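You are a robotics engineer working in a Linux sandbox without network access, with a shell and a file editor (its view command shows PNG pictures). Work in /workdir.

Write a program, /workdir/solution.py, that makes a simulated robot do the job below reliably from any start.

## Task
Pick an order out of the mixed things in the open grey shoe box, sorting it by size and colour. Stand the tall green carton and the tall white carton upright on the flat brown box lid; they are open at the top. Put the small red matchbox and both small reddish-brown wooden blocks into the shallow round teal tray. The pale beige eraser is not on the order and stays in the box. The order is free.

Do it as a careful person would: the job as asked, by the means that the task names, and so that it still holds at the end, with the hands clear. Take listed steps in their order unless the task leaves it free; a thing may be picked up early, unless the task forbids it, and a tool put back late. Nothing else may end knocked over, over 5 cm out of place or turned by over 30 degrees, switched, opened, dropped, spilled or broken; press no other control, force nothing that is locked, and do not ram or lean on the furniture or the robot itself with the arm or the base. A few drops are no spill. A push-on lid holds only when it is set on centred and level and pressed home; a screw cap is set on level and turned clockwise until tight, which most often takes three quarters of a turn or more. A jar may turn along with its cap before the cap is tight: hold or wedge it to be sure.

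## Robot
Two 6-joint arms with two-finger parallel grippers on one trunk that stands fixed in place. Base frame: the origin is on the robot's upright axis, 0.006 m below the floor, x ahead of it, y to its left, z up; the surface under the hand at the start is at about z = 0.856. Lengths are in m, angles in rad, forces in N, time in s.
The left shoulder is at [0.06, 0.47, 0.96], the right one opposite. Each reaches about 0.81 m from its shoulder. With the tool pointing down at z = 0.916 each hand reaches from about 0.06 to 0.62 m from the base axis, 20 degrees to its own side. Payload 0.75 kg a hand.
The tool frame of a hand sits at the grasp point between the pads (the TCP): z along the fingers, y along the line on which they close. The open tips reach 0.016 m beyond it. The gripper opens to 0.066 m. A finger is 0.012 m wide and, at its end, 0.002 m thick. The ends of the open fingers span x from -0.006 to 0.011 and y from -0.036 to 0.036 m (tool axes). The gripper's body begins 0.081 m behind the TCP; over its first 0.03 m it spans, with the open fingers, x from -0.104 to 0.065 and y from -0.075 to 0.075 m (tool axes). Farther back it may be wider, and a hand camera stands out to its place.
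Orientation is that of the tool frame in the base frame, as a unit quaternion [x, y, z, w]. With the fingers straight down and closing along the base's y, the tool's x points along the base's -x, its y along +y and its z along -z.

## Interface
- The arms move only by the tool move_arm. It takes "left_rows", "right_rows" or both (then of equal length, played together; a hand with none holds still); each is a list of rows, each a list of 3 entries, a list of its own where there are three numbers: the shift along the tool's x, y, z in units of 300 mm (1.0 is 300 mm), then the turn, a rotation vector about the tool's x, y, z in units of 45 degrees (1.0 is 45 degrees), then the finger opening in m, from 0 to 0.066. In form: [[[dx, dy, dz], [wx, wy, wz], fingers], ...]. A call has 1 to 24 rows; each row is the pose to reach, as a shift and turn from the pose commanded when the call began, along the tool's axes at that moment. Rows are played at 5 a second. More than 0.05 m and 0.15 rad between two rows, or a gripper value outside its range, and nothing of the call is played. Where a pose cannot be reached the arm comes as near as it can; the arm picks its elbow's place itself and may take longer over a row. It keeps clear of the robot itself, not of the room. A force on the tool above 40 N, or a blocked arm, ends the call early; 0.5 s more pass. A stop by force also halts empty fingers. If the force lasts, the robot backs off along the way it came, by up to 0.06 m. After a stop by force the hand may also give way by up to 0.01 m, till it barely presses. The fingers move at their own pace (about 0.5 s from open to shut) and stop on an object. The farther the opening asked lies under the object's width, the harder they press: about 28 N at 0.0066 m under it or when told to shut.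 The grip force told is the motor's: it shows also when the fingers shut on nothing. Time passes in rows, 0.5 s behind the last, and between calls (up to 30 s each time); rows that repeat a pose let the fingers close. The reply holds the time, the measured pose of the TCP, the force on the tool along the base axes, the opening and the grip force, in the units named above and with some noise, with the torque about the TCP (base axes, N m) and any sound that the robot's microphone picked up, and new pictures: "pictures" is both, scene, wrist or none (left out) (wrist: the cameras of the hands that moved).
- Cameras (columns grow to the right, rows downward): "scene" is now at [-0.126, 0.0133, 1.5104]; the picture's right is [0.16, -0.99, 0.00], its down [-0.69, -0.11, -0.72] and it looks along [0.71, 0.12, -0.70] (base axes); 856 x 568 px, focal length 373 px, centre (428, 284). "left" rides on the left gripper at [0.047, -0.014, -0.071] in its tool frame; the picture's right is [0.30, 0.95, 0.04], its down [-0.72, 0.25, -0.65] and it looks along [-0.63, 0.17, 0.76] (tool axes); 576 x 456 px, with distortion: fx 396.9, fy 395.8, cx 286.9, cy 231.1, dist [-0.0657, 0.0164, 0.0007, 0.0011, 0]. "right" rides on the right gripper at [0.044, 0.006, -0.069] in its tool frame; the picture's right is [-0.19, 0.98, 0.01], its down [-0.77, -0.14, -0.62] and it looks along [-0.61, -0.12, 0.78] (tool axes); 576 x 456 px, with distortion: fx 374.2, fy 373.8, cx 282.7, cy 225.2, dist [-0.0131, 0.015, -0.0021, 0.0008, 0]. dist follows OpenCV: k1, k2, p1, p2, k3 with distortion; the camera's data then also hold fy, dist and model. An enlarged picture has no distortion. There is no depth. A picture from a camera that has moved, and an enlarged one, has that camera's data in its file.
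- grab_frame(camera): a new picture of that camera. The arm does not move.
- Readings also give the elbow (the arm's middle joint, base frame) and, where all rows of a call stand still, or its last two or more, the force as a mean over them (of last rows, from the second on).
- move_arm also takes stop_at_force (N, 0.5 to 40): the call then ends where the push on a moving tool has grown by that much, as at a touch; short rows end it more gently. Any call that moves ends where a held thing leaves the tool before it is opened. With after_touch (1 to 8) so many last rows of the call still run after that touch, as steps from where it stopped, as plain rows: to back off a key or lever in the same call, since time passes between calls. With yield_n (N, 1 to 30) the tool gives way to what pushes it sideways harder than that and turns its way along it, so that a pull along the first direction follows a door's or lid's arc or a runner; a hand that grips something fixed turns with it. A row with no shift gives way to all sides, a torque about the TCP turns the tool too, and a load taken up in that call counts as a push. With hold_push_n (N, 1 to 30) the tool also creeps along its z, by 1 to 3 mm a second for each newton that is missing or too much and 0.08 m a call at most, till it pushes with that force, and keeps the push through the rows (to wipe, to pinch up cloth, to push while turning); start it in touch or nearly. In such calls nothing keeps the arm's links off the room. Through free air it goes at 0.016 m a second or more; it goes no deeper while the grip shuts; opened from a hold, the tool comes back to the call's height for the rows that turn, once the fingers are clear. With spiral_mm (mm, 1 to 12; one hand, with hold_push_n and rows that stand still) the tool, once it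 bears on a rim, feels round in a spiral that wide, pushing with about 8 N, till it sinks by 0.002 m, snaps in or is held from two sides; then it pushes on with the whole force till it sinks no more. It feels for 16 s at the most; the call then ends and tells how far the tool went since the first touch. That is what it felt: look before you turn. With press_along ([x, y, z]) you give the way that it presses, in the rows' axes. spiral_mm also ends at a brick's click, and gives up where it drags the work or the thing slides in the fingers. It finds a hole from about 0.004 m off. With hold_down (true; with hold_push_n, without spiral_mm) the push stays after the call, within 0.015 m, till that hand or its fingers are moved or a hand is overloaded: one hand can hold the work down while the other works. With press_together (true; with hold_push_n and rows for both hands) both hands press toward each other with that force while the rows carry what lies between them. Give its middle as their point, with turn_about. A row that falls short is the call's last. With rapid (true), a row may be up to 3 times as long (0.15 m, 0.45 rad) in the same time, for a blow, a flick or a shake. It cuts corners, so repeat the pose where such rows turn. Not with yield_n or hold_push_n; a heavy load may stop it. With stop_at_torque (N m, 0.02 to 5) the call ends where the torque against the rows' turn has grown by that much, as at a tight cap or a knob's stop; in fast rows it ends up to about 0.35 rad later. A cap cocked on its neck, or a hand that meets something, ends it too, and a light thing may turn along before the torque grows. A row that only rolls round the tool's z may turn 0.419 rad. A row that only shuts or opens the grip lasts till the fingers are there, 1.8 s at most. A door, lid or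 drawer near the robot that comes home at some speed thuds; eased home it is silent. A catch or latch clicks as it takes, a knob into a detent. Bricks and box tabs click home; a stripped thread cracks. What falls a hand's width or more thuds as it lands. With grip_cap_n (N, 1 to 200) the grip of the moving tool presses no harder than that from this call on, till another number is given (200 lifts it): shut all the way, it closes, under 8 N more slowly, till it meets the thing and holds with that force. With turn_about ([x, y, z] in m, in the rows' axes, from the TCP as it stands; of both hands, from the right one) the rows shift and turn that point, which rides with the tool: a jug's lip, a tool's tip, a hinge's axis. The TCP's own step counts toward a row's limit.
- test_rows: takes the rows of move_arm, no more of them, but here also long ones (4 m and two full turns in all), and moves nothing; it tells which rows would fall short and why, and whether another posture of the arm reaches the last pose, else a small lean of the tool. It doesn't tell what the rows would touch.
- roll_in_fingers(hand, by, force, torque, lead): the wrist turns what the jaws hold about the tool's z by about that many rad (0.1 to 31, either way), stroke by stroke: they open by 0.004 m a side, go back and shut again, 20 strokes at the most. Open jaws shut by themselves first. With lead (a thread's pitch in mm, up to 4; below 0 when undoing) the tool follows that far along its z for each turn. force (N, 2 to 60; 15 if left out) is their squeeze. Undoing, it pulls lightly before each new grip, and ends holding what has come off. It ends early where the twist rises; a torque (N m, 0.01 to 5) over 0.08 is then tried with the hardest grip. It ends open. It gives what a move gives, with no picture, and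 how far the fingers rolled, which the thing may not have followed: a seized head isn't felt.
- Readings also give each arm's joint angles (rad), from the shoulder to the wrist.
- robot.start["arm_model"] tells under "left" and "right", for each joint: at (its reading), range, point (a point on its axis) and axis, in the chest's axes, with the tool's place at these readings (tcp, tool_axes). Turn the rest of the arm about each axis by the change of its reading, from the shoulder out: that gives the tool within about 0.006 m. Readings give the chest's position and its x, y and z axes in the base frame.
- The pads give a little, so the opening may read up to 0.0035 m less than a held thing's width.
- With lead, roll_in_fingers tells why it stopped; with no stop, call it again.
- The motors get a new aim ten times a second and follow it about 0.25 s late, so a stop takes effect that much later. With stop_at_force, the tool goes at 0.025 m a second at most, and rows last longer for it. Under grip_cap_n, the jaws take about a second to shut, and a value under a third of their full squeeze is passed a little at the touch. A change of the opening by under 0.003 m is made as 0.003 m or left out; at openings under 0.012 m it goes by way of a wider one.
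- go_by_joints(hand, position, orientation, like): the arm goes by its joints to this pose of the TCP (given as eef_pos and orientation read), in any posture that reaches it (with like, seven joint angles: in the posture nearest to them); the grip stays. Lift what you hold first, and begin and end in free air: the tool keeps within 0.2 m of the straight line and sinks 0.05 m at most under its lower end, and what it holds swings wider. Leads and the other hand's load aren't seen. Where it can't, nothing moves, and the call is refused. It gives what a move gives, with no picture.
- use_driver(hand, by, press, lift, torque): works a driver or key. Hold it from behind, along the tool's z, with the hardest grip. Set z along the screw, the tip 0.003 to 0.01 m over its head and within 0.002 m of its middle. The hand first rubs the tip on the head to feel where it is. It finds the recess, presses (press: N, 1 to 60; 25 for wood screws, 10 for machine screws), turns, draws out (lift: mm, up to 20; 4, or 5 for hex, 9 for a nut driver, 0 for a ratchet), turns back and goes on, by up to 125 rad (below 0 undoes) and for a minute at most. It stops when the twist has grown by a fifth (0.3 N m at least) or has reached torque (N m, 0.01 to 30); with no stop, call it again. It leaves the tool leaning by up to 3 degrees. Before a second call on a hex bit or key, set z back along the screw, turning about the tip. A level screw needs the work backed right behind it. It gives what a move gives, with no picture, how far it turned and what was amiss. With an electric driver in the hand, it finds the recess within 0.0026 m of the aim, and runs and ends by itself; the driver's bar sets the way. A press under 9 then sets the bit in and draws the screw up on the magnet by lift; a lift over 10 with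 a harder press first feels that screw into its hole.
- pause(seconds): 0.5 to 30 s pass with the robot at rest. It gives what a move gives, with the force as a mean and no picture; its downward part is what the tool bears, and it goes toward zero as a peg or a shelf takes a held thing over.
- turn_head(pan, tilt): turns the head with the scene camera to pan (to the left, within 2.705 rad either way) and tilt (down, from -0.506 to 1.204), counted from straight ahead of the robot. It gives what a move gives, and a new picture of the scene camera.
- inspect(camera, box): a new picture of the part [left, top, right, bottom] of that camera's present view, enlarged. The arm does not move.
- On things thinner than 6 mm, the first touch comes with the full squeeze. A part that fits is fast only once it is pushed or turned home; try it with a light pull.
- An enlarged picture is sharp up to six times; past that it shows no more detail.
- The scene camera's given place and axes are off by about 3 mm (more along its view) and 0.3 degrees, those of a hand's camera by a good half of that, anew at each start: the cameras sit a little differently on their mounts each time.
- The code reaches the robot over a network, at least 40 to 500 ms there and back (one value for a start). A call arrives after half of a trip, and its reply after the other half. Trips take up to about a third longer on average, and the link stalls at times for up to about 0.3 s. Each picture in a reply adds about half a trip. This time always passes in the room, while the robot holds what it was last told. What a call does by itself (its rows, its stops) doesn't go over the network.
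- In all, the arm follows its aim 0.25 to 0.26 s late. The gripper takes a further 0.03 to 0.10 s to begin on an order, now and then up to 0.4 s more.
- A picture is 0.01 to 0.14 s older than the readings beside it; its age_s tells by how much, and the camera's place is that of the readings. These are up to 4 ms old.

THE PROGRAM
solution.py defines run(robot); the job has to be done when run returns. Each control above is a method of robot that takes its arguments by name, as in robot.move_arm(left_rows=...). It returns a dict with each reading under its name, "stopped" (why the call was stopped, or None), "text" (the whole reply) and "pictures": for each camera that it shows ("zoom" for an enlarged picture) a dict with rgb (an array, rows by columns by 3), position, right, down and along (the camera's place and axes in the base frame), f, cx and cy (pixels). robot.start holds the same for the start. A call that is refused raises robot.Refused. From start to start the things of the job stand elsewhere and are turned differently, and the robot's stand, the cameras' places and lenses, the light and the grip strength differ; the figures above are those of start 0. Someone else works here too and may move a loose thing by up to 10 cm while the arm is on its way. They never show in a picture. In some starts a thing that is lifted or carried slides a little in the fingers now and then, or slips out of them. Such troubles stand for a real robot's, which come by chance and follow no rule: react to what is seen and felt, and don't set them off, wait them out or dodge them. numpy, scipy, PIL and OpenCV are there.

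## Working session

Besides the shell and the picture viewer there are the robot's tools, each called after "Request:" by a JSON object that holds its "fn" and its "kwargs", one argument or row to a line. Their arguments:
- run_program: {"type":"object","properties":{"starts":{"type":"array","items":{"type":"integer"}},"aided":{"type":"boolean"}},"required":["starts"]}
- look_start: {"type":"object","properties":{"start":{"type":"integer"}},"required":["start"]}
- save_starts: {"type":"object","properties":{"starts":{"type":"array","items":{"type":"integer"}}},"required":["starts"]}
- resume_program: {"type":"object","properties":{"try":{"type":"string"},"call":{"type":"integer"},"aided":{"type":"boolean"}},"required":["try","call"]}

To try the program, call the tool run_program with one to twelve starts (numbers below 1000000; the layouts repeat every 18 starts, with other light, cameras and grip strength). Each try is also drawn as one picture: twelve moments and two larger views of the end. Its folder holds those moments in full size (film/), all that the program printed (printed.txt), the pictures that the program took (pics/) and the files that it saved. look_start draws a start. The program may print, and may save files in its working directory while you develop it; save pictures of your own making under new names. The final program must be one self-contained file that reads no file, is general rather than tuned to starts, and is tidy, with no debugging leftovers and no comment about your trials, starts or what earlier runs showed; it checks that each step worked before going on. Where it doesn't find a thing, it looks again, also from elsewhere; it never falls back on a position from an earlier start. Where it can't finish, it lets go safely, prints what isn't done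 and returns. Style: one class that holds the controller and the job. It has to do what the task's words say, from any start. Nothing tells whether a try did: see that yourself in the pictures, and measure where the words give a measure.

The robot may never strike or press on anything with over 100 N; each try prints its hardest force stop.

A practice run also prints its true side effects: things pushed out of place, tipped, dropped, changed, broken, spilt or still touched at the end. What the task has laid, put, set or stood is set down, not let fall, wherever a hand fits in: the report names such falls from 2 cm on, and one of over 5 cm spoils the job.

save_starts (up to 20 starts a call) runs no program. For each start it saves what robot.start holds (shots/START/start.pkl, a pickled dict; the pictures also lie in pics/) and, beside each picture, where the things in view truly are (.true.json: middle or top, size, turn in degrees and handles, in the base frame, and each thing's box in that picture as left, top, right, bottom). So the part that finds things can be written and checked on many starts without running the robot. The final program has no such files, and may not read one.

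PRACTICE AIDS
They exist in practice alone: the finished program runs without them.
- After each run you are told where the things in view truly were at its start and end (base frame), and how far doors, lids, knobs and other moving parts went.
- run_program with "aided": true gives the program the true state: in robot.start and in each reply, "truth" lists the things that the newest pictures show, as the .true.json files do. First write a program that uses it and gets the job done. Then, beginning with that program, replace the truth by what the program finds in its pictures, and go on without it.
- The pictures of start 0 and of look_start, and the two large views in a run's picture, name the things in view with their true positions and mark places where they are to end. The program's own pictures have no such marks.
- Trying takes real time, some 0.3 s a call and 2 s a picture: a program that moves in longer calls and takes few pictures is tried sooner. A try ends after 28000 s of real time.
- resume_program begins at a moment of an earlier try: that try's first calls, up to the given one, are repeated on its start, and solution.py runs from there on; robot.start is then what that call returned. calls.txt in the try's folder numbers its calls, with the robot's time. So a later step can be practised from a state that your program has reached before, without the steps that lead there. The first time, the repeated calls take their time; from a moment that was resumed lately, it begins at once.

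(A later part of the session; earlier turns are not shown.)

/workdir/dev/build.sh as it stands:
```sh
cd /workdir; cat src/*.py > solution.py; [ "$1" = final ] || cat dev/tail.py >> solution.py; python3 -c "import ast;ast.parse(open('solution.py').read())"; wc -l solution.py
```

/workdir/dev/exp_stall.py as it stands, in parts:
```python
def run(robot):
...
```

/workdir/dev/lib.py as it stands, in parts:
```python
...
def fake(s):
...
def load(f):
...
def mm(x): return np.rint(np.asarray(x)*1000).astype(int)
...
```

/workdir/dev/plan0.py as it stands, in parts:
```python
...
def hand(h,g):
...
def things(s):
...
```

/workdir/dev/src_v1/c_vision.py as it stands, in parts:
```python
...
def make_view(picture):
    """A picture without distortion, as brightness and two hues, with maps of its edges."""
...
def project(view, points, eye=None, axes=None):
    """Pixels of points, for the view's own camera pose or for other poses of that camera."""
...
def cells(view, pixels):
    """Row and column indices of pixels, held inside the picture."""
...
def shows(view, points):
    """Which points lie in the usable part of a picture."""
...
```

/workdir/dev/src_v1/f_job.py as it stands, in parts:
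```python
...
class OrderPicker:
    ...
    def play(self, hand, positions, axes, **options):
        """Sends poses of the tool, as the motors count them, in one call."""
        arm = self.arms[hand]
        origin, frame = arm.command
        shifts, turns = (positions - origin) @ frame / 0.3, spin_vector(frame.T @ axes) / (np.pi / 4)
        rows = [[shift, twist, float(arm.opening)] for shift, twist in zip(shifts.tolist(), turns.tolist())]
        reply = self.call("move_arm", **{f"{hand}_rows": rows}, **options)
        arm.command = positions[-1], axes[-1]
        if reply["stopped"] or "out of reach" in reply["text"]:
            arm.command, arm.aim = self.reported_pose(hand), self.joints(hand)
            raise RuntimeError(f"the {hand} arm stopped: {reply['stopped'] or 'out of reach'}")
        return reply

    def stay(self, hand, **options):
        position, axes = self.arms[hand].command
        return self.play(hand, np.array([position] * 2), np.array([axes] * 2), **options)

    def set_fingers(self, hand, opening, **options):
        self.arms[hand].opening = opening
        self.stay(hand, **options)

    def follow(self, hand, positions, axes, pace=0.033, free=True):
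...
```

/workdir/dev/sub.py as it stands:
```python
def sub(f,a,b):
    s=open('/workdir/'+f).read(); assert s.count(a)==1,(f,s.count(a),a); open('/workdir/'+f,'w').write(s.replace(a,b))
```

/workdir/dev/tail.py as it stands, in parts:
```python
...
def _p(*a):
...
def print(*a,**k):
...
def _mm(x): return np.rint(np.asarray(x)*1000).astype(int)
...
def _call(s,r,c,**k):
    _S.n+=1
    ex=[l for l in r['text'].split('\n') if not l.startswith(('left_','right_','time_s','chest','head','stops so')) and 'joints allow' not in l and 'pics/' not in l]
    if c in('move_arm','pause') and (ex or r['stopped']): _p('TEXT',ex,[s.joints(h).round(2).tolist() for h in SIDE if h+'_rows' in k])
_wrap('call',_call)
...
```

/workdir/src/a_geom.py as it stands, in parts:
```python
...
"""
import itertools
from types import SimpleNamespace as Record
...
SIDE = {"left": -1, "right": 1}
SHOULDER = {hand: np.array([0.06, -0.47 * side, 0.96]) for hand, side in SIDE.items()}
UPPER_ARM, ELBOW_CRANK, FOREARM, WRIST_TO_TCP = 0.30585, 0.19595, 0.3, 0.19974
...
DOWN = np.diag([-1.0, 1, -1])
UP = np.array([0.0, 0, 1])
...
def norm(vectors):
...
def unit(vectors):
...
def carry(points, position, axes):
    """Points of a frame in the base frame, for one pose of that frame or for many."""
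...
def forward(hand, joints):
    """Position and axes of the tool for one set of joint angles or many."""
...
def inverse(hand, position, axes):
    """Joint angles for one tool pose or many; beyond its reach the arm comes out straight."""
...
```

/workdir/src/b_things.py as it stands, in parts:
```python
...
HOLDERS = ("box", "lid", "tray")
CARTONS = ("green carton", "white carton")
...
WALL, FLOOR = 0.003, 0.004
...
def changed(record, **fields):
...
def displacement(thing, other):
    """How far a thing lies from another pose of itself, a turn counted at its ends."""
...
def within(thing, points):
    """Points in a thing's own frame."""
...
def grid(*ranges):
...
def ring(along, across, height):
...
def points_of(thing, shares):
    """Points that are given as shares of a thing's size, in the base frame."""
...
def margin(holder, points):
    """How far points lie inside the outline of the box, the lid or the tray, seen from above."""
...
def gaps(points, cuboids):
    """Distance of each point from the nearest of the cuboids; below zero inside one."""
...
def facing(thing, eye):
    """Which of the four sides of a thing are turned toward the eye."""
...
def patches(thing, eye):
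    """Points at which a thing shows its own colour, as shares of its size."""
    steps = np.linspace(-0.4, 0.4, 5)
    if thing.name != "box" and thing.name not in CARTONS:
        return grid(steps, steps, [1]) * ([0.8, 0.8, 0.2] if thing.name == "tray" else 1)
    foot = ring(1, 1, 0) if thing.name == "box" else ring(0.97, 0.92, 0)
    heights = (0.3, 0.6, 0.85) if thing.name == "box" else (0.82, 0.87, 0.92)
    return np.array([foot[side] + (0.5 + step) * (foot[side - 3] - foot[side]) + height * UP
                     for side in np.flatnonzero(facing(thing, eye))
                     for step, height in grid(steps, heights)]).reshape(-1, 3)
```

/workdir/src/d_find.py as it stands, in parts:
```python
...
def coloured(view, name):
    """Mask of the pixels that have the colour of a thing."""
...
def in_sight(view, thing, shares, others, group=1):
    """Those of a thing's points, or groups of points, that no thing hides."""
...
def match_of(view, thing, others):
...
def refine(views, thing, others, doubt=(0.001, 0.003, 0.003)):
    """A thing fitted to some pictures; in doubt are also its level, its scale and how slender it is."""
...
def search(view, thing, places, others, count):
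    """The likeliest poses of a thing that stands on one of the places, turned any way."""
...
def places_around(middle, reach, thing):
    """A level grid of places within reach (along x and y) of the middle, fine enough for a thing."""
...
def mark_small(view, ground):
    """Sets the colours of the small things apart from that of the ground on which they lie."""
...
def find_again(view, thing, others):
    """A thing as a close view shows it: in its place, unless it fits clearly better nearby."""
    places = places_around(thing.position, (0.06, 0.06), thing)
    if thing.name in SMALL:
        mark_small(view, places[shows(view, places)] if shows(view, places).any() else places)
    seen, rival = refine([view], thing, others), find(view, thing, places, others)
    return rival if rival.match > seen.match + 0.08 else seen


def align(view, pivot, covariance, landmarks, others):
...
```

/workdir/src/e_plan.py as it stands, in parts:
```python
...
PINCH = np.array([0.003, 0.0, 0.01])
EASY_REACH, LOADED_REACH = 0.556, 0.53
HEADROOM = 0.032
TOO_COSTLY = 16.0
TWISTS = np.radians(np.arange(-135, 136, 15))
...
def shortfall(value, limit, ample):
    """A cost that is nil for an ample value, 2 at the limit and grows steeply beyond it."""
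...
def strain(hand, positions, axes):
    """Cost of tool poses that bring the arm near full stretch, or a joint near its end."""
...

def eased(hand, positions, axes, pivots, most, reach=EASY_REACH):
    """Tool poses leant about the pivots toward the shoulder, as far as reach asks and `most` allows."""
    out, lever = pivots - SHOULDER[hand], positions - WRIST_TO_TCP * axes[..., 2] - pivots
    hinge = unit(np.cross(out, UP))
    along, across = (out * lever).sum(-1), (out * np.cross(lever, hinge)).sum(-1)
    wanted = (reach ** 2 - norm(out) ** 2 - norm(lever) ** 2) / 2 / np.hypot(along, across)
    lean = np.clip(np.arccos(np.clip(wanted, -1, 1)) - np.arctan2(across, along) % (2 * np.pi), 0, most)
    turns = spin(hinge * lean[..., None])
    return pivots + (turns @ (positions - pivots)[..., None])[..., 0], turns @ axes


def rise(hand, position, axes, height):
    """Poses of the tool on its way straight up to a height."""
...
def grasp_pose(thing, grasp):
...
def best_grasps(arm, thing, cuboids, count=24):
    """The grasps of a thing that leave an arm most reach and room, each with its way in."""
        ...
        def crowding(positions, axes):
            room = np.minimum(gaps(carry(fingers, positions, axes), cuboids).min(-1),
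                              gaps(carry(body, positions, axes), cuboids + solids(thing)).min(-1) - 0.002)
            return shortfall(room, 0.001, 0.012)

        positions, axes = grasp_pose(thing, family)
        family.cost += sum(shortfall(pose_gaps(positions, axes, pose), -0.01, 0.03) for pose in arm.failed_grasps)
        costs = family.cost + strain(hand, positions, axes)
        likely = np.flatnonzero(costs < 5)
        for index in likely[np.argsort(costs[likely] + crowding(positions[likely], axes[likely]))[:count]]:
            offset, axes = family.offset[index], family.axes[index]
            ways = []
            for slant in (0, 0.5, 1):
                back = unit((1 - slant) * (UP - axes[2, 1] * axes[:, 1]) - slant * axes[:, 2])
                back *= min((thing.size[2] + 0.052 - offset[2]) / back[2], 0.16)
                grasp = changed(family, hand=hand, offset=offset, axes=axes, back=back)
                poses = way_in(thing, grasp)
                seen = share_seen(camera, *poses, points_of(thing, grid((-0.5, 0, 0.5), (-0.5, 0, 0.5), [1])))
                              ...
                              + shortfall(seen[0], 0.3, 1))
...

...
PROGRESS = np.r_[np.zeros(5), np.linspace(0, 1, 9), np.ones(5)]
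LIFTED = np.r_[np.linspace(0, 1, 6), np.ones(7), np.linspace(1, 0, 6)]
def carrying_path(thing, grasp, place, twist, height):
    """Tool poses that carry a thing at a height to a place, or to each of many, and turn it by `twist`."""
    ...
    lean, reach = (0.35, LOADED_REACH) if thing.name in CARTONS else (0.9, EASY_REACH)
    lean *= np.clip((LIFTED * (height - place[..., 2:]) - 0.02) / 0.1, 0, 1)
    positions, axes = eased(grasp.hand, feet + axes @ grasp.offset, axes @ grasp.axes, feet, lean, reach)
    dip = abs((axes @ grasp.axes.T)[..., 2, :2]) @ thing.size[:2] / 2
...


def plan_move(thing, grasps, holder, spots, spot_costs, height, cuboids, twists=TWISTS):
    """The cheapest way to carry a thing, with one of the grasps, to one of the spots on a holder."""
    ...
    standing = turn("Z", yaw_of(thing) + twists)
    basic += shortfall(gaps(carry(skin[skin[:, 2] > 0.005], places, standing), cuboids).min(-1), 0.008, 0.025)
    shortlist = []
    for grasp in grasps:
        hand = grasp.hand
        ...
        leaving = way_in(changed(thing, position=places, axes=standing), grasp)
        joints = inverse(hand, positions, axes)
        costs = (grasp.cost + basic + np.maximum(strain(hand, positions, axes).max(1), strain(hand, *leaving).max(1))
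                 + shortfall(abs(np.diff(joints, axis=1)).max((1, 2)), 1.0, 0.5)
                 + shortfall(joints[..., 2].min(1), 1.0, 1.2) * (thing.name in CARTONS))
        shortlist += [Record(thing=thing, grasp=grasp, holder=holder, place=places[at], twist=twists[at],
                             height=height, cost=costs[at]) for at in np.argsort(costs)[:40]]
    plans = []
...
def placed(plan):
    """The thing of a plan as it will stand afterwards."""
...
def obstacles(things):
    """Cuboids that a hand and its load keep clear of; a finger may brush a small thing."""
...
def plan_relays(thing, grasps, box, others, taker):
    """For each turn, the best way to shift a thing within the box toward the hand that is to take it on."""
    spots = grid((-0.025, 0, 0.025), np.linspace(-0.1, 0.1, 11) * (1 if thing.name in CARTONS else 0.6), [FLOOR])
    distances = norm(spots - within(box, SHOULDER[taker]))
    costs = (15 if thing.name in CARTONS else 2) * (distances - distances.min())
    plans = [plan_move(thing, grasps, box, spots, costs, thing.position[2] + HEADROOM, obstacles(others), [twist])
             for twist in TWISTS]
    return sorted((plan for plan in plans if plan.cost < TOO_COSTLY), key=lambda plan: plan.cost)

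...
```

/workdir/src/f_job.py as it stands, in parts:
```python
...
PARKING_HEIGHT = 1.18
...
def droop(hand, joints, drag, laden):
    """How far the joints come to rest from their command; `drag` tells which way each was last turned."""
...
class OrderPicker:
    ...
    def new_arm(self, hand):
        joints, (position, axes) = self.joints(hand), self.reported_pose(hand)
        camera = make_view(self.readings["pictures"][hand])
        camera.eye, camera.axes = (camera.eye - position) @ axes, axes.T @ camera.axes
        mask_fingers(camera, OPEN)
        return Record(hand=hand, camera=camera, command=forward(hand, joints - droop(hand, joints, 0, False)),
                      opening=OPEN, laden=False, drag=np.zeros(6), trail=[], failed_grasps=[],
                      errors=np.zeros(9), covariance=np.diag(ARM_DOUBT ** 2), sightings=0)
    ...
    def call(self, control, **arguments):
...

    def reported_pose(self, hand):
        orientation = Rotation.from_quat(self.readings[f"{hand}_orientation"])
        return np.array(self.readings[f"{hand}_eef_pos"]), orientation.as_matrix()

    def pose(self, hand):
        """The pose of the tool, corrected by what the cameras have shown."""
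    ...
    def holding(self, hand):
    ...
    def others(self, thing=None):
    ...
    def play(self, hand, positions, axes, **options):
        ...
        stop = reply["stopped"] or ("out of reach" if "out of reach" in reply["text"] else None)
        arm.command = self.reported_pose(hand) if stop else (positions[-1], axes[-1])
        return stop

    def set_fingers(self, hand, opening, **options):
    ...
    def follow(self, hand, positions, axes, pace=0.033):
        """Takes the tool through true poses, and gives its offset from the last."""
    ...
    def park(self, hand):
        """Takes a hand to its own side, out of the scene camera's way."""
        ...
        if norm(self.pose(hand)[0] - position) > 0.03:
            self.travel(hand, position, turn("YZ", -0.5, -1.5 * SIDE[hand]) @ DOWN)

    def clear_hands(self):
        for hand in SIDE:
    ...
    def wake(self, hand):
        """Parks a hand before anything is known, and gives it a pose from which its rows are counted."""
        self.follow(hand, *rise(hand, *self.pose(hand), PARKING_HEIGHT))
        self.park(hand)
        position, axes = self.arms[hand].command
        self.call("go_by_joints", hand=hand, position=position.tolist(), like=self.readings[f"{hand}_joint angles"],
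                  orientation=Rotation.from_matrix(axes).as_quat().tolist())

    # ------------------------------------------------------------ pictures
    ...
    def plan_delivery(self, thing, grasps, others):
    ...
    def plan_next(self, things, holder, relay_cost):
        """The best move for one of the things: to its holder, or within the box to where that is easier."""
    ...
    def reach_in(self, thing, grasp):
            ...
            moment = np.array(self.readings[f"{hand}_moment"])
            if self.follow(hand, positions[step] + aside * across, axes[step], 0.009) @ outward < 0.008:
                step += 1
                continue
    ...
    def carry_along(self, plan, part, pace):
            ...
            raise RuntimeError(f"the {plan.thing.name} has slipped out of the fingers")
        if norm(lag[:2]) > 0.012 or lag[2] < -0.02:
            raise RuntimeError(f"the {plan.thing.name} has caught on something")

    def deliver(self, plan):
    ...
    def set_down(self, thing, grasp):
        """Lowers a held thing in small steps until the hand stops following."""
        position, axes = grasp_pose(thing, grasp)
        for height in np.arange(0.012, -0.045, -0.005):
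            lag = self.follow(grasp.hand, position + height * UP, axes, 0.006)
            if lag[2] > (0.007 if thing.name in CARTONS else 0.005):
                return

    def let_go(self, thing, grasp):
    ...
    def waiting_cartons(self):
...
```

View /workdir/view/a.png

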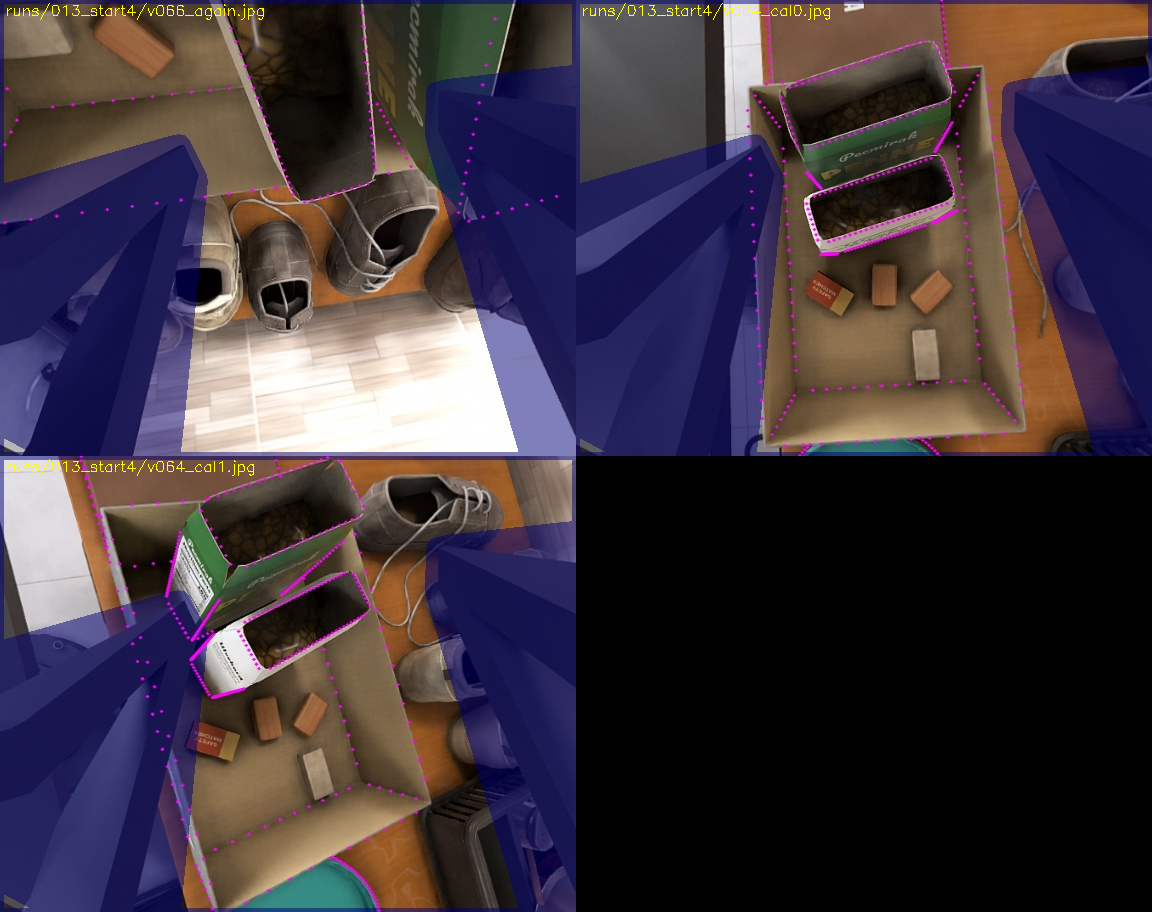

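```bash
cd /workdir
cat > dev/e1.py <<'E'
import sys; sys.path.insert(0,'dev')
from sub import sub
# planner
sub('src/e_plan.py','''EASY_REACH, LOADED_REACH = 0.556, 0.53
''','''EASY_REACH, LOADED_REACH = 0.556, 0.53
LIFTING_LEVER = 0.57
''')
sub('src/e_plan.py','''def eased(hand''','''def lever(hand, positions, axes):
    """How far out from the shoulder the weight of an arm and a carton hangs, for these tool poses."""
    return norm((positions - 0.25 * WRIST_TO_TCP * axes[..., 2] - SHOULDER[hand])[..., :2])


def effort(grasp, positions, axes, may_slide):
    """Cost of paths that take a carton far out, above all where the shoulder has to raise it."""
    joints, levers = inverse(grasp.hand, positions, axes), lever(grasp.hand, positions, axes)
    raised_at = (levers[..., :-1] * (np.diff(joints[..., 1]) < -0.003)).max(-1)
    return (np.minimum(shortfall(raised_at, grasp.strength, grasp.strength - 0.025), 4 if may_slide else np.inf)
            + shortfall(levers.max(-1), 0.63, 0.56) + shortfall(joints[..., 2].min(-1), 1.0, 1.2))


def eased(hand''')
sub('src/e_plan.py','''    out, lever = pivots - SHOULDER[hand], positions - WRIST_TO_TCP * axes[..., 2] - pivots
    hinge = unit(np.cross(out, UP))
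    along, across = (out * lever).sum(-1), (out * np.cross(lever, hinge)).sum(-1)
    wanted = (reach ** 2 - norm(out) ** 2 - norm(lever) ** 2) / 2''','''    out, wrist = pivots - SHOULDER[hand], positions - WRIST_TO_TCP * axes[..., 2] - pivots
    hinge = unit(np.cross(out, UP))
    along, across = (out * wrist).sum(-1), (out * np.cross(wrist, hinge)).sum(-1)
    wanted = (reach ** 2 - norm(out) ** 2 - norm(wrist) ** 2) / 2''')
sub('src/e_plan.py','changed(family, hand=hand, offset=offset','changed(family, hand=hand, strength=arm.strength, offset=offset')
sub('src/e_plan.py','''    lean *= np.clip((LIFTED * (height - place[..., 2:]) - 0.02) / 0.1, 0, 1)
''','''    ground = np.where(PROGRESS > 0, place[..., 2:], np.minimum(place[..., 2:], thing.position[2]))
    lean *= np.clip((feet[..., 2] - ground - 0.025) / 0.09, 0, 1)
''')
sub('src/e_plan.py','''        joints = inverse(hand, positions, axes)
        costs = (grasp.cost + basic + np.maximum(strain(hand, positions, axes).max(1), strain(hand, *leaving).max(1))
                 + shortfall(abs(np.diff(joints, axis=1)).max((1, 2)), 1.0, 0.5)
                 + shortfall(joints[..., 2].min(1), 1.0, 1.2) * (thing.name in CARTONS))
''','''        costs = (grasp.cost + basic + np.maximum(strain(hand, positions, axes).max(1), strain(hand, *leaving).max(1))
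                 + shortfall(abs(np.diff(inverse(hand, positions, axes), axis=1)).max((1, 2)), 1.0, 0.5))
        if thing.name in CARTONS:
            costs += effort(grasp, positions, axes, holder.name == "box")
''')
sub('src/e_plan.py','''    spots = grid((-0.025, 0, 0.025), np.linspace(-0.1, 0.1, 11) * (1 if thing.name in CARTONS else 0.6), [FLOOR])
    distances = norm(spots - within(box, SHOULDER[taker]))
    costs = (15 if thing.name in CARTONS else 2) * (distances - distances.min())
    plans = [plan_move(thing, grasps, box, spots, costs, thing.position[2] + HEADROOM, obstacles(others), [twist])
''','''    span, urge, lift = (0.11, 15, 0.016) if thing.name in CARTONS else (0.06, 2, HEADROOM)
    spots = grid((-0.03, 0, 0.03), np.linspace(-span, span, 12), [FLOOR])
    distances = norm(spots - within(box, SHOULDER[taker]))
    costs = urge * (distances - distances.min())
    plans = [plan_move(thing, grasps, box, spots, costs, thing.position[2] + lift, obstacles(others), [twist])
''')
# vision
sub('src/d_find.py','''        mark_small(view, places[shows(view, places)] if shows(view, places).any() else places)
''','''        mark_small(view, places[shows(view, places)] if shows(view, places).any() else places)
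    else:
        # In the hand's shadow a carton's colour tells nothing.
        view.masks[thing.name] = np.full(view.usable.shape, 0.5)
''')
# job
sub('src/f_job.py','''        joints, (position, axes) = self.joints(hand), self.reported_pose(hand)
        camera = make_view(self.readings["pictures"][hand])
''','''        position = np.array(self.readings[f"{hand}_eef_pos"])
        axes = Rotation.from_quat(self.readings[f"{hand}_orientation"]).as_matrix()
        camera = make_view(self.readings["pictures"][hand])
''')
sub('src/f_job.py','''        return Record(hand=hand, camera=camera, command=forward(hand, joints - droop(hand, joints, 0, False)),
''','''        return Record(hand=hand, camera=camera, command=(position, axes), strength=LIFTING_LEVER,
''')
sub('src/f_job.py','''    def reported_pose(self, hand):
        orientation = Rotation.from_quat(self.readings[f"{hand}_orientation"])
        return np.array(self.readings[f"{hand}_eef_pos"]), orientation.as_matrix()

''','')
sub('src/f_job.py','''        arm.command = self.reported_pose(hand) if stop else (positions[-1], axes[-1])
        return stop
''','''        arm.command = positions[-1], axes[-1]
        if stop:
            self.anchor(hand)
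        return stop

    def anchor(self, hand):
        """Tells an arm to stay where it is, so that the pose from which its rows are counted is known."""
        arm, joints = self.arms[hand], self.joints(hand)
        arm.drag = np.zeros(6)
        position, axes = arm.command = forward(hand, joints - droop(hand, joints, arm.drag, arm.laden))
        with contextlib.suppress(RuntimeError):
            self.call("go_by_joints", hand=hand, like=self.readings[f"{hand}_joint angles"],
                      position=position.tolist(), orientation=Rotation.from_matrix(axes).as_quat().tolist())
''')
sub('src/a_geom.py','import itertools','import contextlib\nimport itertools')
sub('src/f_job.py','''-1.5 * SIDE[hand]) @ DOWN)
''','''-1.5 * SIDE[hand]) @ DOWN)
            self.anchor(hand)
''')
sub('src/f_job.py','''        """Parks a hand before anything is known, and gives it a pose from which its rows are counted."""
        self.follow(hand, *rise(hand, *self.pose(hand), PARKING_HEIGHT))
        self.park(hand)
        position, axes = self.arms[hand].command
        self.call("go_by_joints", hand=hand, position=position.tolist(), like=self.readings[f"{hand}_joint angles"],
                  orientation=Rotation.from_matrix(axes).as_quat().tolist())
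''','''        """Parks a hand before anything is known of what lies below it."""
        self.anchor(hand)
        self.follow(hand, *rise(hand, *self.pose(hand), PARKING_HEIGHT))
        self.park(hand)
''')
sub('src/f_job.py','''            if self.follow(hand, positions[step] + aside * across, axes[step], 0.009) @ outward < 0.008:
''','''            lag = self.follow(hand, positions[step] + aside * across, axes[step], 0.009) @ outward
            if lag < 0.009 and (step == len(positions) - 1 or self.readings[f"{hand}_contact_force"][2] < 18):
''')
sub('src/f_job.py','''        if norm(lag[:2]) > 0.012 or lag[2] < -0.02:
            raise RuntimeError(f"the {plan.thing.name} has caught on something")
''','''        if norm(lag[:2]) > 0.012 or lag[2] < -0.017:
            arm = self.arms[hand]
            if arm.laden and lever(hand, *self.pose(hand)) > arm.strength - 0.03:
                arm.strength -= 0.015
            raise RuntimeError(f"the {hand} arm lags behind with the {plan.thing.name}")
''')
sub('src/f_job.py','''        """Lowers a held thing in small steps until the hand stops following."""
        position, axes = grasp_pose(thing, grasp)
        for height in np.arange(0.012, -0.045, -0.005):
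            lag = self.follow(grasp.hand, position + height * UP, axes, 0.006)
            if lag[2] > (0.007 if thing.name in CARTONS else 0.005):
                return
''','''        """Lowers a held thing until the hand stops following; right where it is, if its place was not reached."""
        hand, (position, axes) = grasp.hand, grasp_pose(thing, grasp)
        if norm(self.pose(hand)[0] - position) > 0.06:
            position = self.pose(hand)[0] - 0.012 * UP
        for height in np.arange(0.012, self.things["box"].position[2] - position[2] - 0.01, -0.005):
            lag = self.follow(hand, position + height * UP, axes, 0.006)
            if lag[2] > (0.007 if thing.name in CARTONS else 0.005) or not self.holding(hand):
                return
''')
sub('dev/tail.py','''    if c in('move_arm','pause') and''','''    if c=='go_by_joints': _p('anchor',k['hand'],_mm(np.array(r[k['hand']+'_eef_pos'])-k['position']),r['stopped'] or '')
    if c in('move_arm','pause') and''')
E
python3 dev/e1.py && bash dev/build.sh && cat dev/t8.py
```

```text
1544 solution.py
exec(open('/workdir/dev/lib.py').read())
from multiprocessing import Pool
def one(s):
    me=fake(s); me.small=[]; out=f'{s:2d}'; t0=time.time()
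    for k in range(6):
        w=me.waiting_cartons()
        if not w: break
        p=me.plan_next(w,"lid",2)
        if p.cost>99: out+=' NONE'; break
        g=p.grasp; P,A=carrying_path(p.thing,g,p.place,p.twist,p.height); q=inverse(g.hand,P,A)
        e=np.rint(Rotation.from_matrix(g.axes@DOWN).as_euler("ZXY",degrees=True)).astype(int)
        out+=f' | {g.hand[0]} {p.thing.name[0]}>{p.holder.name[0]} c{p.cost:.1f} t{e[2]},{e[1]} tw{np.degrees(p.twist):.0f} el{q[0,2]:.2f},{q[:6,2].min():.2f},{q[6:,2].min():.2f}'
        me.things[p.thing.name]=placed(p)
    return out+f' {time.time()-t0:.0f}s'
with Pool(2) as P:
    for r in P.imap(one,[int(a) for a in sys.argv[1:]] or range(18)): print(r)
```

```bash
cd /workdir && grep -n "def anchor\|def effort" src/*.py && cat > dev/t8.py <<'E'
exec(open('/workdir/dev/lib.py').read())
from multiprocessing import Pool
def one(s):
    me=fake(s); me.small=[]; out=f'{s:2d}'; t0=time.time()
    for k in range(6):
        w=me.waiting_cartons()
        if not w: break
        try: p=me.plan_next(w,"lid",2)
        except RuntimeError: out+=' NONE'; break
        g=p.grasp; P,A=carrying_path(p.thing,g,p.place,p.twist,p.height); q=inverse(g.hand,P,A); L=lever(g.hand,P,A)
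        e=np.rint(Rotation.from_matrix(g.axes@DOWN).as_euler("ZXY",degrees=True)).astype(int)
        out+=f' | {g.hand[0]} {p.thing.name[0]}>{p.holder.name[0]} c{p.cost:.1f} t{e[2]},{e[1]} tw{np.degrees(p.twist):.0f} el{q[:,2].min():.2f} L{mm(L[0])},{mm((L[:-1]*(np.diff(q[:,1])<-.003)).max())},{mm(L.max())}'
        me.things[p.thing.name]=placed(p)
    return out+f' {time.time()-t0:.0f}s'
with Pool(2) as P:
    for r in P.imap(one,[int(a) for a in sys.argv[1:]] or range(18)): print(r)
E
OMP_NUM_THREADS=1 OPENBLAS_NUM_THREADS=1 python3 dev/t8.py
```

```text
src/e_plan.py:67:def effort(grasp, positions, axes, may_slide):
src/f_job.py:96:    def anchor(self, hand):
 0 | l g>l c3.3 t12,3 tw15 el1.13 L494,494,494 | l w>l c0.5 t48,0 tw0 el1.18 L524,524,524 8s
 1 | l g>l c0.7 t36,0 tw15 el1.21 L461,461,461 | l w>l c0.5 t42,0 tw0 el1.16 L527,527,527 4s
 2 | l g>l c1.1 t42,0 tw0 el1.15 L543,543,543 | r w>b c3.5 t36,0 tw0 el1.25 L468,468,523 | l w>l c0.8 t60,0 tw0 el1.17 L552,552,552 9s
 3 | l g>l c0.7 t42,0 tw0 el1.15 L545,545,545 | r w>b c9.7 t24,0 tw15 el1.16 L469,0,519 | r w>l c2.5 t54,0 tw45 el1.11 L506,506,619 20s
 4 | l g>l c5.0 t36,3 tw0 el1.02 L530,530,530 | r w>b c3.4 t54,0 tw-15 el1.21 L503,503,557 | l w>l c0.4 t36,0 tw15 el1.16 L541,541,541 14s
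 5 | l g>l c1.0 t12,0 tw0 el1.14 L481,481,481 | l w>l c0.6 t48,0 tw0 el1.15 L546,546,546 4s
 6 | l g>l c3.0 t30,3 tw0 el1.06 L529,529,529 | r w>b c3.1 t30,0 tw0 el1.25 L504,0,525 | l w>l c0.6 t48,0 tw15 el1.16 L538,538,538 18s
 7 | l g>l c0.7 t30,0 tw0 el1.13 L515,515,515 | r w>b c3.5 t36,0 tw0 el1.28 L469,0,514 | l w>l c0.5 t48,0 tw0 el1.16 L538,538,538 9s
 8 | l g>l c0.6 t36,0 tw30 el1.20 L467,467,467 | l w>l c0.3 t42,0 tw15 el1.24 L515,515,515 2s
 9 | l g>l c0.5 t30,0 tw0 el1.19 L451,451,451 | l w>l c0.6 t48,0 tw0 el1.14 L532,532,532 4s
10 | l g>l c2.0 t30,3 tw0 el1.14 L522,522,522 | r w>b c3.5 t48,0 tw15 el1.20 L525,0,557 | l w>l c0.6 t54,0 tw0 el1.17 L540,540,540 9s
11 | l g>l c0.9 t66,0 tw0 el1.17 L551,551,551 | r w>l c1.9 t48,0 tw30 el1.10 L458,458,604 3s
12 | l g>l c0.4 t36,0 tw0 el1.16 L505,505,505 | r w>b c3.0 t-6,0 tw45 el1.20 L486,0,496 | l w>l c0.4 t36,0 tw-30 el1.16 L537,537,537 9s
13 | l g>l c0.7 t30,0 tw15 el1.14 L516,516,516 | l w>l c2.4 t54,0 tw15 el1.14 L568,568,568 4s
14 | l g>l c0.5 t42,0 tw0 el1.16 L542,542,542 | r w>b c4.8 t-6,0 tw135 el1.15 L483,483,490 | l w>l c1.1 t48,0 tw30 el1.20 L558,558,558 22s
15 | l g>l c0.3 t12,0 tw15 el1.15 L442,442,442 | l w>l c0.2 t24,0 tw0 el1.16 L489,489,489 4s
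16 | l g>l c0.6 t36,0 tw0 el1.15 L533,533,533 | r w>b c3.0 t42,0 tw-15 el1.23 L510,510,539 | l w>l c0.3 t36,0 tw0 el1.16 L541,541,541 7s
17 | l g>l c1.5 t60,0 tw0 el1.18 L561,561,561 | r w>b c12.0 t24,0 tw0 el1.31 L423,0,485 | r w>l c0.7 t48,0 tw45 el1.17 L475,475,575 17s
```

```bash
cd /workdir && cat > dev/t10.py <<'E'
exec(open('/workdir/dev/lib.py').read())
def pd(p):
    if p.cost>99: return 'none'
    g=p.grasp; P,A=carrying_path(p.thing,g,p.place,p.twist,p.height); q=inverse(g.hand,P,A); L=lever(g.hand,P,A)
    e=np.rint(Rotation.from_matrix(g.axes@DOWN).as_euler("ZXY",degrees=True)).astype(int)
    return f'{g.hand[0]} {p.thing.name[0]}>{p.holder.name[0]}{mm(within(p.holder,p.place))[:2]} c{p.cost:.1f} g{g.cost:.1f} t{e[2]},{e[1]} tw{np.degrees(p.twist):.0f} el{q[:,2].min():.2f} L{mm(L[0])},{mm((L[:-1]*(np.diff(q[:,1])<-.003)).max())},{mm(L.max())}'
for s in map(int,sys.argv[1:]):
    me=fake(s); me.small=[]; p=me.plan_next(me.waiting_cartons(),'lid',2); print(pd(p)); me.things[p.thing.name]=placed(p)
    t=me.things['white carton']; o=me.others(t)
    gs=[g for a in me.arms.values() for g in best_grasps(a,t,obstacles(o))]
    for h in SIDE: print(' direct',pd(me.plan_delivery(t,[g for g in gs if g.hand==h],o)))
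    for r in plan_relays(t,gs,me.things['box'],o,'left')[:8]:
        on=best_grasps(me.arms['left'],placed(r),obstacles(o))
        print('  ',pd(r),'=>',pd(me.plan_delivery(placed(r),on,o)))
E
python3 dev/t10.py 3 17 11
```

```text
l g>l[ 0 57] c0.7 g0.4 t42,0 tw0 el1.15 L545,545,545
 direct none
 direct none
   r w>b[ 0 90] c0.6 g0.1 t24,0 tw30 el1.27 L469,0,513 => none
   r w>b[ 0 90] c0.7 g0.1 t24,0 tw15 el1.16 L469,0,519 => l w>l[  0 -57] c7.0 g1.3 t54,3 tw0 el1.08 L572,572,572
   r w>b[ 0 70] c0.8 g0.0 t18,0 tw45 el1.31 L471,474,498 => none
   r w>b[ 0 70] c1.0 g0.2 t30,0 tw0 el1.19 L467,0,506 => none
   r w>b[ 0 30] c1.3 g0.0 t18,0 tw-15 el1.19 L471,0,482 => none
   r w>b[-30  10] c1.4 g0.0 t18,0 tw-45 el1.18 L471,0,471 => none
   r w>b[-30  50] c1.4 g0.5 t-6,0 tw75 el1.19 L478,479,481 => none
   r w>b[-30  50] c1.4 g0.5 t-6,0 tw90 el1.19 L478,479,481 => none
l g>l[ 0 57] c1.5 g0.6 t60,0 tw0 el1.18 L561,561,561
 direct none
 direct none
   r w>b[  0 110] c0.7 g0.3 t24,0 tw0 el1.31 L423,0,485 => l w>l[  0 -57] c9.3 g1.4 t60,3 tw0 el1.07 L574,574,574
   r w>b[ 0 90] c0.8 g0.3 t24,0 tw-15 el1.29 L423,0,474 => none
   r w>b[ 0 90] c0.8 g0.3 t24,0 tw15 el1.50 L423,0,462 => none
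   r w>b[ 0 70] c1.1 g0.3 t24,0 tw-30 el1.26 L423,0,464 => none
   r w>b[ 0 70] c1.1 g0.3 t24,0 tw30 el1.64 L423,425,441 => none
   r w>b[-30  70] c1.2 g0.5 t0,0 tw-90 el1.31 L441,0,447 => l w>l[  0 -85] c63.1 g0.6 t60,0 tw-30 el1.19 L577,577,577
   r w>b[-30  70] c1.2 g0.5 t0,0 tw90 el1.28 L441,0,452 => l w>l[  0 -85] c63.1 g0.6 t60,0 tw-30 el1.19 L577,577,577
   r w>b[-30  50] c1.2 g0.3 t24,0 tw-60 el1.19 L423,0,445 => none
l g>l[ 0 57] c0.9 g0.7 t66,0 tw0 el1.17 L551,551,551
 direct none
 direct r w>l[-25 -85] c1.9 g0.4 t48,0 tw30 el1.10 L458,458,604
   r w>b[ 0 90] c0.6 g0.1 t24,0 tw0 el1.30 L475,0,512 => none
   r w>b[ 0 90] c0.6 g0.1 t24,0 tw-15 el1.20 L475,0,516 => l w>l[  0 -57] c9.6 g1.4 t60,3 tw0 el1.03 L573,573,573
   r w>b[ 0 90] c0.8 g0.3 t36,0 tw-30 el1.19 L466,466,518 => l w>l[  0 -57] c2.2 g0.7 t60,0 tw15 el1.18 L566,566,566
   r w>b[ 0 70] c0.9 g0.1 t24,0 tw15 el1.45 L475,0,493 => none
   r w>b[ 0 50] c1.3 g0.3 t36,0 tw-45 el1.21 L466,466,496 => none
   r w>b[-30  70] c1.3 g0.5 t-6,0 tw45 el1.13 L496,496,496 => l w>l[-25 -85] c11.0 g1.3 t54,-3 tw-45 el1.01 L572,572,572
   r w>b[-30  70] c1.4 g0.5 t-6,0 tw60 el1.13 L496,496,496 => l w>l[-25 -85] c31.1 g0.6 t60,0 tw-45 el1.19 L564,564,564
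   r w>b[-30  70] c1.5 g0.5 t-6,0 tw75 el1.11 L496,496,497 => l w>l[-25 -85] c11.1 g0.5 t54,0 tw-60 el1.19 L560,560,560
```

```bash
cd /workdir && cat > dev/e2.py <<'E'
import sys; sys.path.insert(0,'dev')
from sub import sub
sub('src/e_plan.py','''    span, urge, lift = (0.11, 15, 0.016) if thing.name in CARTONS else (0.06, 2, HEADROOM)
    spots = grid((-0.03, 0, 0.03), np.linspace(-span, span, 12), [FLOOR])
    distances = norm(spots - within(box, SHOULDER[taker]))
    costs = urge * (distances - distances.min())
''','''    span, urge, lift = (0.117, 35, 0.016) if thing.name in CARTONS else (0.06, 2, HEADROOM)
    spots = grid((-0.032, -0.018, 0, 0.025), np.linspace(-span, span, 19), [FLOOR])
    distances = np.maximum(norm((spots - within(box, SHOULDER[taker]))[:, :2]), 0.53)
    costs = urge * (distances - distances.min())
''')
E
python3 dev/e2.py; OMP_NUM_THREADS=1 OPENBLAS_NUM_THREADS=1 python3 dev/t8.py
```

```text
 0 | l g>l c3.3 t12,3 tw15 el1.13 L494,494,494 | l w>l c0.5 t48,0 tw0 el1.18 L524,524,524 13s
 1 | l g>l c0.7 t36,0 tw15 el1.21 L461,461,461 | l w>l c0.5 t42,0 tw0 el1.16 L527,527,527 4s
 2 | l g>l c1.1 t42,0 tw0 el1.15 L543,543,543 | r w>b c3.7 t36,0 tw0 el1.33 L468,468,508 | l w>l c0.7 t60,0 tw0 el1.17 L550,550,550 10s
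 3 | l g>l c0.7 t42,0 tw0 el1.15 L545,545,545 | r w>b c4.0 t30,0 tw15 el1.20 L467,0,519 | l w>l c1.1 t54,0 tw0 el1.14 L556,556,556 12s
 4 | l g>l c5.0 t36,3 tw0 el1.02 L530,530,530 | r w>b c3.4 t54,0 tw-15 el1.15 L503,503,560 | l w>l c0.5 t48,0 tw15 el1.19 L515,515,515 22s
 5 | l g>l c1.0 t12,0 tw0 el1.14 L481,481,481 | l w>l c0.6 t48,0 tw0 el1.15 L546,546,546 5s
 6 | l g>l c3.0 t30,3 tw0 el1.06 L529,529,529 | r w>b c3.7 t30,0 tw0 el1.16 L504,0,535 | l w>l c0.7 t36,0 tw0 el1.13 L527,527,527 27s
 7 | l g>l c0.7 t30,0 tw0 el1.13 L515,515,515 | r w>b c3.1 t36,0 tw0 el1.22 L469,0,519 | l w>l c0.4 t36,0 tw0 el1.16 L521,521,521 11s
 8 | l g>l c0.6 t36,0 tw30 el1.20 L467,467,467 | l w>l c0.3 t42,0 tw15 el1.24 L515,515,515 2s
 9 | l g>l c0.5 t30,0 tw0 el1.19 L451,451,451 | l w>l c0.6 t48,0 tw0 el1.14 L532,532,532 4s
10 | l g>l c2.0 t30,3 tw0 el1.14 L522,522,522 | r w>b c3.4 t48,0 tw15 el1.16 L525,0,559 | l w>l c0.5 t42,0 tw0 el1.16 L522,522,522 11s
11 | l g>l c0.9 t66,0 tw0 el1.17 L551,551,551 | r w>l c1.9 t48,0 tw30 el1.10 L458,458,604 3s
12 | l g>l c0.4 t36,0 tw0 el1.16 L505,505,505 | r w>b c2.7 t24,0 tw0 el1.22 L469,0,518 | l w>l c0.4 t42,0 tw0 el1.17 L519,519,519 10s
13 | l g>l c0.7 t30,0 tw15 el1.14 L516,516,516 | l w>l c2.4 t54,0 tw15 el1.14 L568,568,568 4s
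14 | l g>l c0.5 t42,0 tw0 el1.16 L542,542,542 | r w>b c3.9 t24,0 tw0 el1.21 L469,0,512 | l w>l c1.2 t54,0 tw0 el1.17 L556,556,556 12s
15 | l g>l c0.3 t12,0 tw15 el1.15 L442,442,442 | l w>l c0.2 t24,0 tw0 el1.16 L489,489,489 4s
16 | l g>l c0.6 t36,0 tw0 el1.15 L533,533,533 | r w>b c3.7 t42,0 tw-15 el1.20 L510,510,546 | l w>l c0.4 t42,0 tw0 el1.17 L543,543,543 9s
17 | l g>l c1.5 t60,0 tw0 el1.18 L561,561,561 | r w>b c9.4 t24,0 tw0 el1.38 L423,0,471 | l w>l c6.5 t60,3 tw0 el1.06 L571,571,571 33s
```

```bash
cd /workdir && cat > dev/e3.py <<'E'
import sys; sys.path.insert(0,'dev')
from sub import sub
sub('src/e_plan.py','''        for index in likely[np.argsort(costs[likely] + crowding(positions[likely], axes[likely]))[:count]]:
''','''        likely = likely[np.argsort(costs[likely] + crowding(positions[likely], axes[likely]))]
        distinct = np.sort(np.unique(axes[likely].round(3), axis=0, return_index=True)[1])
        for index in likely[distinct[:count]]:
''')
sub('src/e_plan.py','''    basic += shortfall(gaps(carry(skin[skin[:, 2] > 0.005], places, standing), cuboids).min(-1), 0.008, 0.025)
''','''    sides = carry(skin[skin[:, 2] > 0.005], places, standing)
    basic += shortfall(np.minimum(gaps(sides, cuboids), margin(holder, sides) - WALL).min(-1), 0.008, 0.025)
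''')
E
python3 dev/e3.py; OMP_NUM_THREADS=1 OPENBLAS_NUM_THREADS=1 python3 dev/t8.py
```

```text
 0 | l g>l c3.3 t12,3 tw15 el1.13 L494,494,494 | l w>l c0.5 t48,0 tw0 el1.18 L524,524,524 10s
 1 | l g>l c0.7 t36,0 tw15 el1.21 L461,461,461 | l w>l c0.5 t42,0 tw0 el1.16 L527,527,527 4s
 2 | l g>l c1.1 t42,0 tw0 el1.15 L543,543,543 | r w>l c3.0 t60,0 tw30 el1.16 L459,459,605 6s
 3 | l g>l c0.7 t42,0 tw0 el1.15 L545,545,545 | r w>l c3.7 t66,0 tw45 el1.12 L460,460,621 9s
 4 | l g>l c4.6 t42,3 tw0 el1.08 L529,529,529 | r w>b c3.4 t54,0 tw-15 el1.15 L503,503,560 | l w>l c0.5 t48,0 tw15 el1.19 L515,515,515 17s
 5 | l g>l c1.0 t12,0 tw0 el1.14 L481,481,481 | l w>l c0.6 t48,0 tw0 el1.15 L546,546,546 4s
 6 | l g>l c2.6 t42,3 tw0 el1.13 L526,526,526 | r w>b c3.8 t30,0 tw0 el1.26 L504,0,524 | l w>l c0.6 t48,0 tw0 el1.15 L536,536,536 10s
 7 | l g>l c0.7 t30,0 tw0 el1.13 L515,515,515 | r w>b c3.0 t42,0 tw0 el1.27 L467,467,517 | l w>l c0.4 t36,0 tw0 el1.16 L521,521,521 10s
 8 | l g>l c0.6 t36,0 tw30 el1.20 L467,467,467 | l w>l c0.3 t42,0 tw15 el1.24 L515,515,515 2s
 9 | l g>l c0.5 t30,0 tw0 el1.19 L451,451,451 | l w>l c0.6 t48,0 tw0 el1.14 L532,532,532 4s
10 | l g>l c2.0 t30,3 tw0 el1.14 L522,522,522 | r w>b c3.4 t48,0 tw15 el1.16 L525,0,559 | l w>l c0.5 t42,0 tw0 el1.16 L522,522,522 10s
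11 | l g>l c0.9 t66,0 tw0 el1.17 L551,551,551 | r w>b c4.5 t36,0 tw-30 el1.24 L466,466,509 | l w>l c1.2 t60,0 tw15 el1.18 L558,558,558 8s
12 | l g>l c0.4 t36,0 tw0 el1.16 L505,505,505 | r w>b c2.7 t24,0 tw0 el1.22 L469,0,518 | l w>l c0.4 t42,0 tw0 el1.17 L519,519,519 8s
13 | l g>l c0.7 t30,0 tw15 el1.14 L516,516,516 | l w>l c2.3 t54,3 tw15 el1.17 L563,563,563 3s
14 | l g>l c0.5 t42,0 tw0 el1.16 L542,542,542 | r w>l c3.9 t54,0 tw45 el1.18 L455,455,613 8s
15 | l g>l c0.3 t12,0 tw15 el1.15 L442,442,442 | l w>l c0.2 t24,0 tw0 el1.16 L489,489,489 3s
16 | l g>l c0.6 t36,0 tw0 el1.15 L533,533,533 | r w>b c3.7 t42,0 tw-15 el1.20 L510,510,546 | l w>l c0.4 t42,0 tw0 el1.17 L543,543,543 8s
17 | l g>l c1.5 t60,0 tw0 el1.18 L561,561,561 | r w>l c1.8 t54,0 tw30 el1.17 L410,410,578 3s
```

```bash
cd /workdir && cat > dev/e4.py <<'E'
import sys; sys.path.insert(0,'dev')
from sub import sub
sub('src/e_plan.py','shortfall(levers.max(-1), 0.63, 0.56)','shortfall(levers.max(-1), 0.608, 0.56)')
sub('src/b_things.py','''    if thing.name != "box" and thing.name not in CARTONS:
        return grid(steps, steps, [1]) * ([0.8, 0.8, 0.2] if thing.name == "tray" else 1)
    foot = ring(1, 1, 0) if thing.name == "box" else ring(0.97, 0.92, 0)
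    heights = (0.3, 0.6, 0.85) if thing.name == "box" else (0.82, 0.87, 0.92)
    return np.array([foot[side] + (0.5 + step) * (foot[side - 3] - foot[side]) + height * UP
                     for side in np.flatnonzero(facing(thing, eye))
                     for step, height in grid(steps, heights)]).reshape(-1, 3)
''','''    top = grid(steps, steps, [1]) * ([0.8, 0.8, 0.2] if thing.name == "tray" else 1)
    if thing.name not in ("box", "lid") + CARTONS:
        return top
    foot = ring(0.97, 0.92, 0) if thing.name in CARTONS else ring(1, 1, 0)
    heights = (0.82, 0.87, 0.92) if thing.name in CARTONS else (0.3, 0.6, 0.85)
    sides = [foot[side] + (0.5 + step) * (foot[side - 3] - foot[side]) + height * UP
             for side in np.flatnonzero(facing(thing, eye)) for step, height in grid(steps, heights)]
    return np.reshape(sides + list(top) * (thing.name == "lid"), (-1, 3))
''')
E
python3 dev/e4.py
cat > dev/t11.py <<'E'
exec(open('/workdir/dev/lib.py').read())
from multiprocessing import Pool
def one(run):
    fs=sorted(glob.glob(run+'/d*_scene.pkl')); out=[]; ref=None; rnd=np.random.default_rng(1)
    fs=[f for f in fs if glob.glob(f.replace('/d','/v').replace('_scene.pkl','_around.jpg'))]
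    for f in fs[:12]:
        v,d=load(f)
        if ref is None: ref={n:d.things[n] for n in HOLDERS}
        T=dict(d.things); T['lid']=ref['lid']; t=T['lid']; o=[x for x in T.values() if x is not t]
        m=match_of(v,t,o)
        sp=in_sight(v,t,patches(t,v.eye),o); at=cells(v,project(v,points_of(t,sp))); col=coloured(v,'lid')[at][v.usable[at]>0].mean()
        gs=[refine([v],g,o) for g in search(v,t,places_around(t.position,(.14,.14),t),o,3)]
        far=[g.match for g in gs if displacement(g,t)>.012]
        out.append(f'{m:.2f}c{col:.1f}'+(f'/{max(far):.2f}' if far else ''))
    return run[5:]+' '+' '.join(out)
with Pool(2) as P:
    for r in P.imap(one,sorted(glob.glob('runs/01[12]*'))): print(r)
E
OMP_NUM_THREADS=1 OPENBLAS_NUM_THREADS=1 python3 dev/t11.py
```

```text
011_start11 0.87c1.0/0.63 0.88c0.9/0.65 0.87c1.0/0.66 0.88c1.0/0.66 0.80c0.9/0.61 0.88c1.0/0.78 0.88c0.9/0.77 0.87c0.9/0.77 0.85c0.9/0.77 0.84c0.9/0.74 0.87c0.9/0.65 0.87c0.9/0.77
011_start13 0.82c0.8/0.53 0.82c0.8/0.52 0.79c0.8/0.57 0.73c0.7/0.57 0.73c0.6/0.59 0.74c0.7/0.59 0.73c0.7/0.59 0.68c0.6/0.61 0.74c0.7/0.62 0.73c0.7/0.62 0.73c0.7/0.63 0.73c0.7/0.63
011_start16 0.78c0.8/0.65 0.78c0.8/0.76 0.80c0.8/0.59 0.80c0.8/0.63 0.74c0.7/0.70 0.77c0.8/0.63 0.79c0.8/0.66 0.79c0.8/0.65 0.79c0.8/0.65 0.79c0.8/0.65 0.80c0.8/0.66 0.80c0.7/0.65
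011_start2 0.63c0.6/0.83 0.61c0.5/0.81 0.62c0.5/0.81 0.63c0.5/0.81
011_start3 0.80c0.8/0.51 0.80c0.8/0.77
011_start5 0.81c0.9/0.56 0.81c0.9/0.59 0.77c0.8/0.68 0.77c0.8/0.69 0.78c0.8/0.67 0.78c0.8/0.59 0.79c0.8/0.68 0.76c0.7/0.60 0.77c0.7/0.67 0.81c0.7/0.61 0.80c0.7/0.61
011_start6 0.83c0.9/0.59 0.80c0.9/0.60 0.79c0.9/0.57 0.81c0.9/0.59 0.78c0.8/0.66 0.77c0.8/0.58 0.76c0.8/0.58 0.78c0.9/0.59 0.79c0.9/0.65 0.79c0.9/0.55 0.78c0.9/0.57 0.81c0.9/0.65
011_start7 0.89c0.9/0.57 0.82c0.9/0.65 0.87c0.9/0.78
012_start13 0.82c0.8/0.53 0.79c0.8/0.57 0.79c0.8/0.53 0.76c0.7/0.59 0.74c0.7/0.58 0.77c0.7/0.60 0.76c0.7/0.60 0.76c0.7/0.60 0.77c0.7/0.61 0.73c0.7/0.57 0.71c0.6/0.57 0.71c0.6/0.55
012_start17 0.81c0.9/0.67 0.73c0.8/0.66 0.79c0.8/0.71 0.83c0.9/0.61 0.81c1.0/0.54 0.87c0.9/0.71 0.86c0.9/0.72 0.86c0.9/0.73 0.86c0.9/0.73 0.86c0.9/0.72 0.80c0.9/0.53 0.79c0.9/0.72
012_start2 0.84c1.0/0.56 0.79c1.0/0.56 0.84c0.9/0.58 0.83c1.0/0.66 0.81c1.0/0.62 0.85c1.0/0.59 0.76c0.9/0.64 0.71c0.9/0.67 0.66c0.6/0.55 0.72c0.7/0.54 0.72c0.7/0.63 0.72c0.7/0.60
012_start3 0.76c0.8/0.51 0.79c0.8/0.53 0.79c0.8/0.69 0.82c0.8/0.57 0.81c0.8/0.57 0.81c0.8/0.78 0.81c0.8/0.79 0.82c0.8/0.78 0.81c0.8/0.79 0.81c0.8/0.79 0.81c0.8/0.78 0.81c0.8/0.76
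012_start7 0.82c0.8/0.57 0.80c0.8/0.59 0.87c0.8/0.57 0.79c0.9/0.71 0.78c0.9/0.72 0.80c0.8/0.67 0.81c0.7/0.54 0.76c0.7/0.63 0.80c0.8/0.65 0.80c0.8/0.63 0.80c0.8/0.64 0.80c0.8/0.64
```

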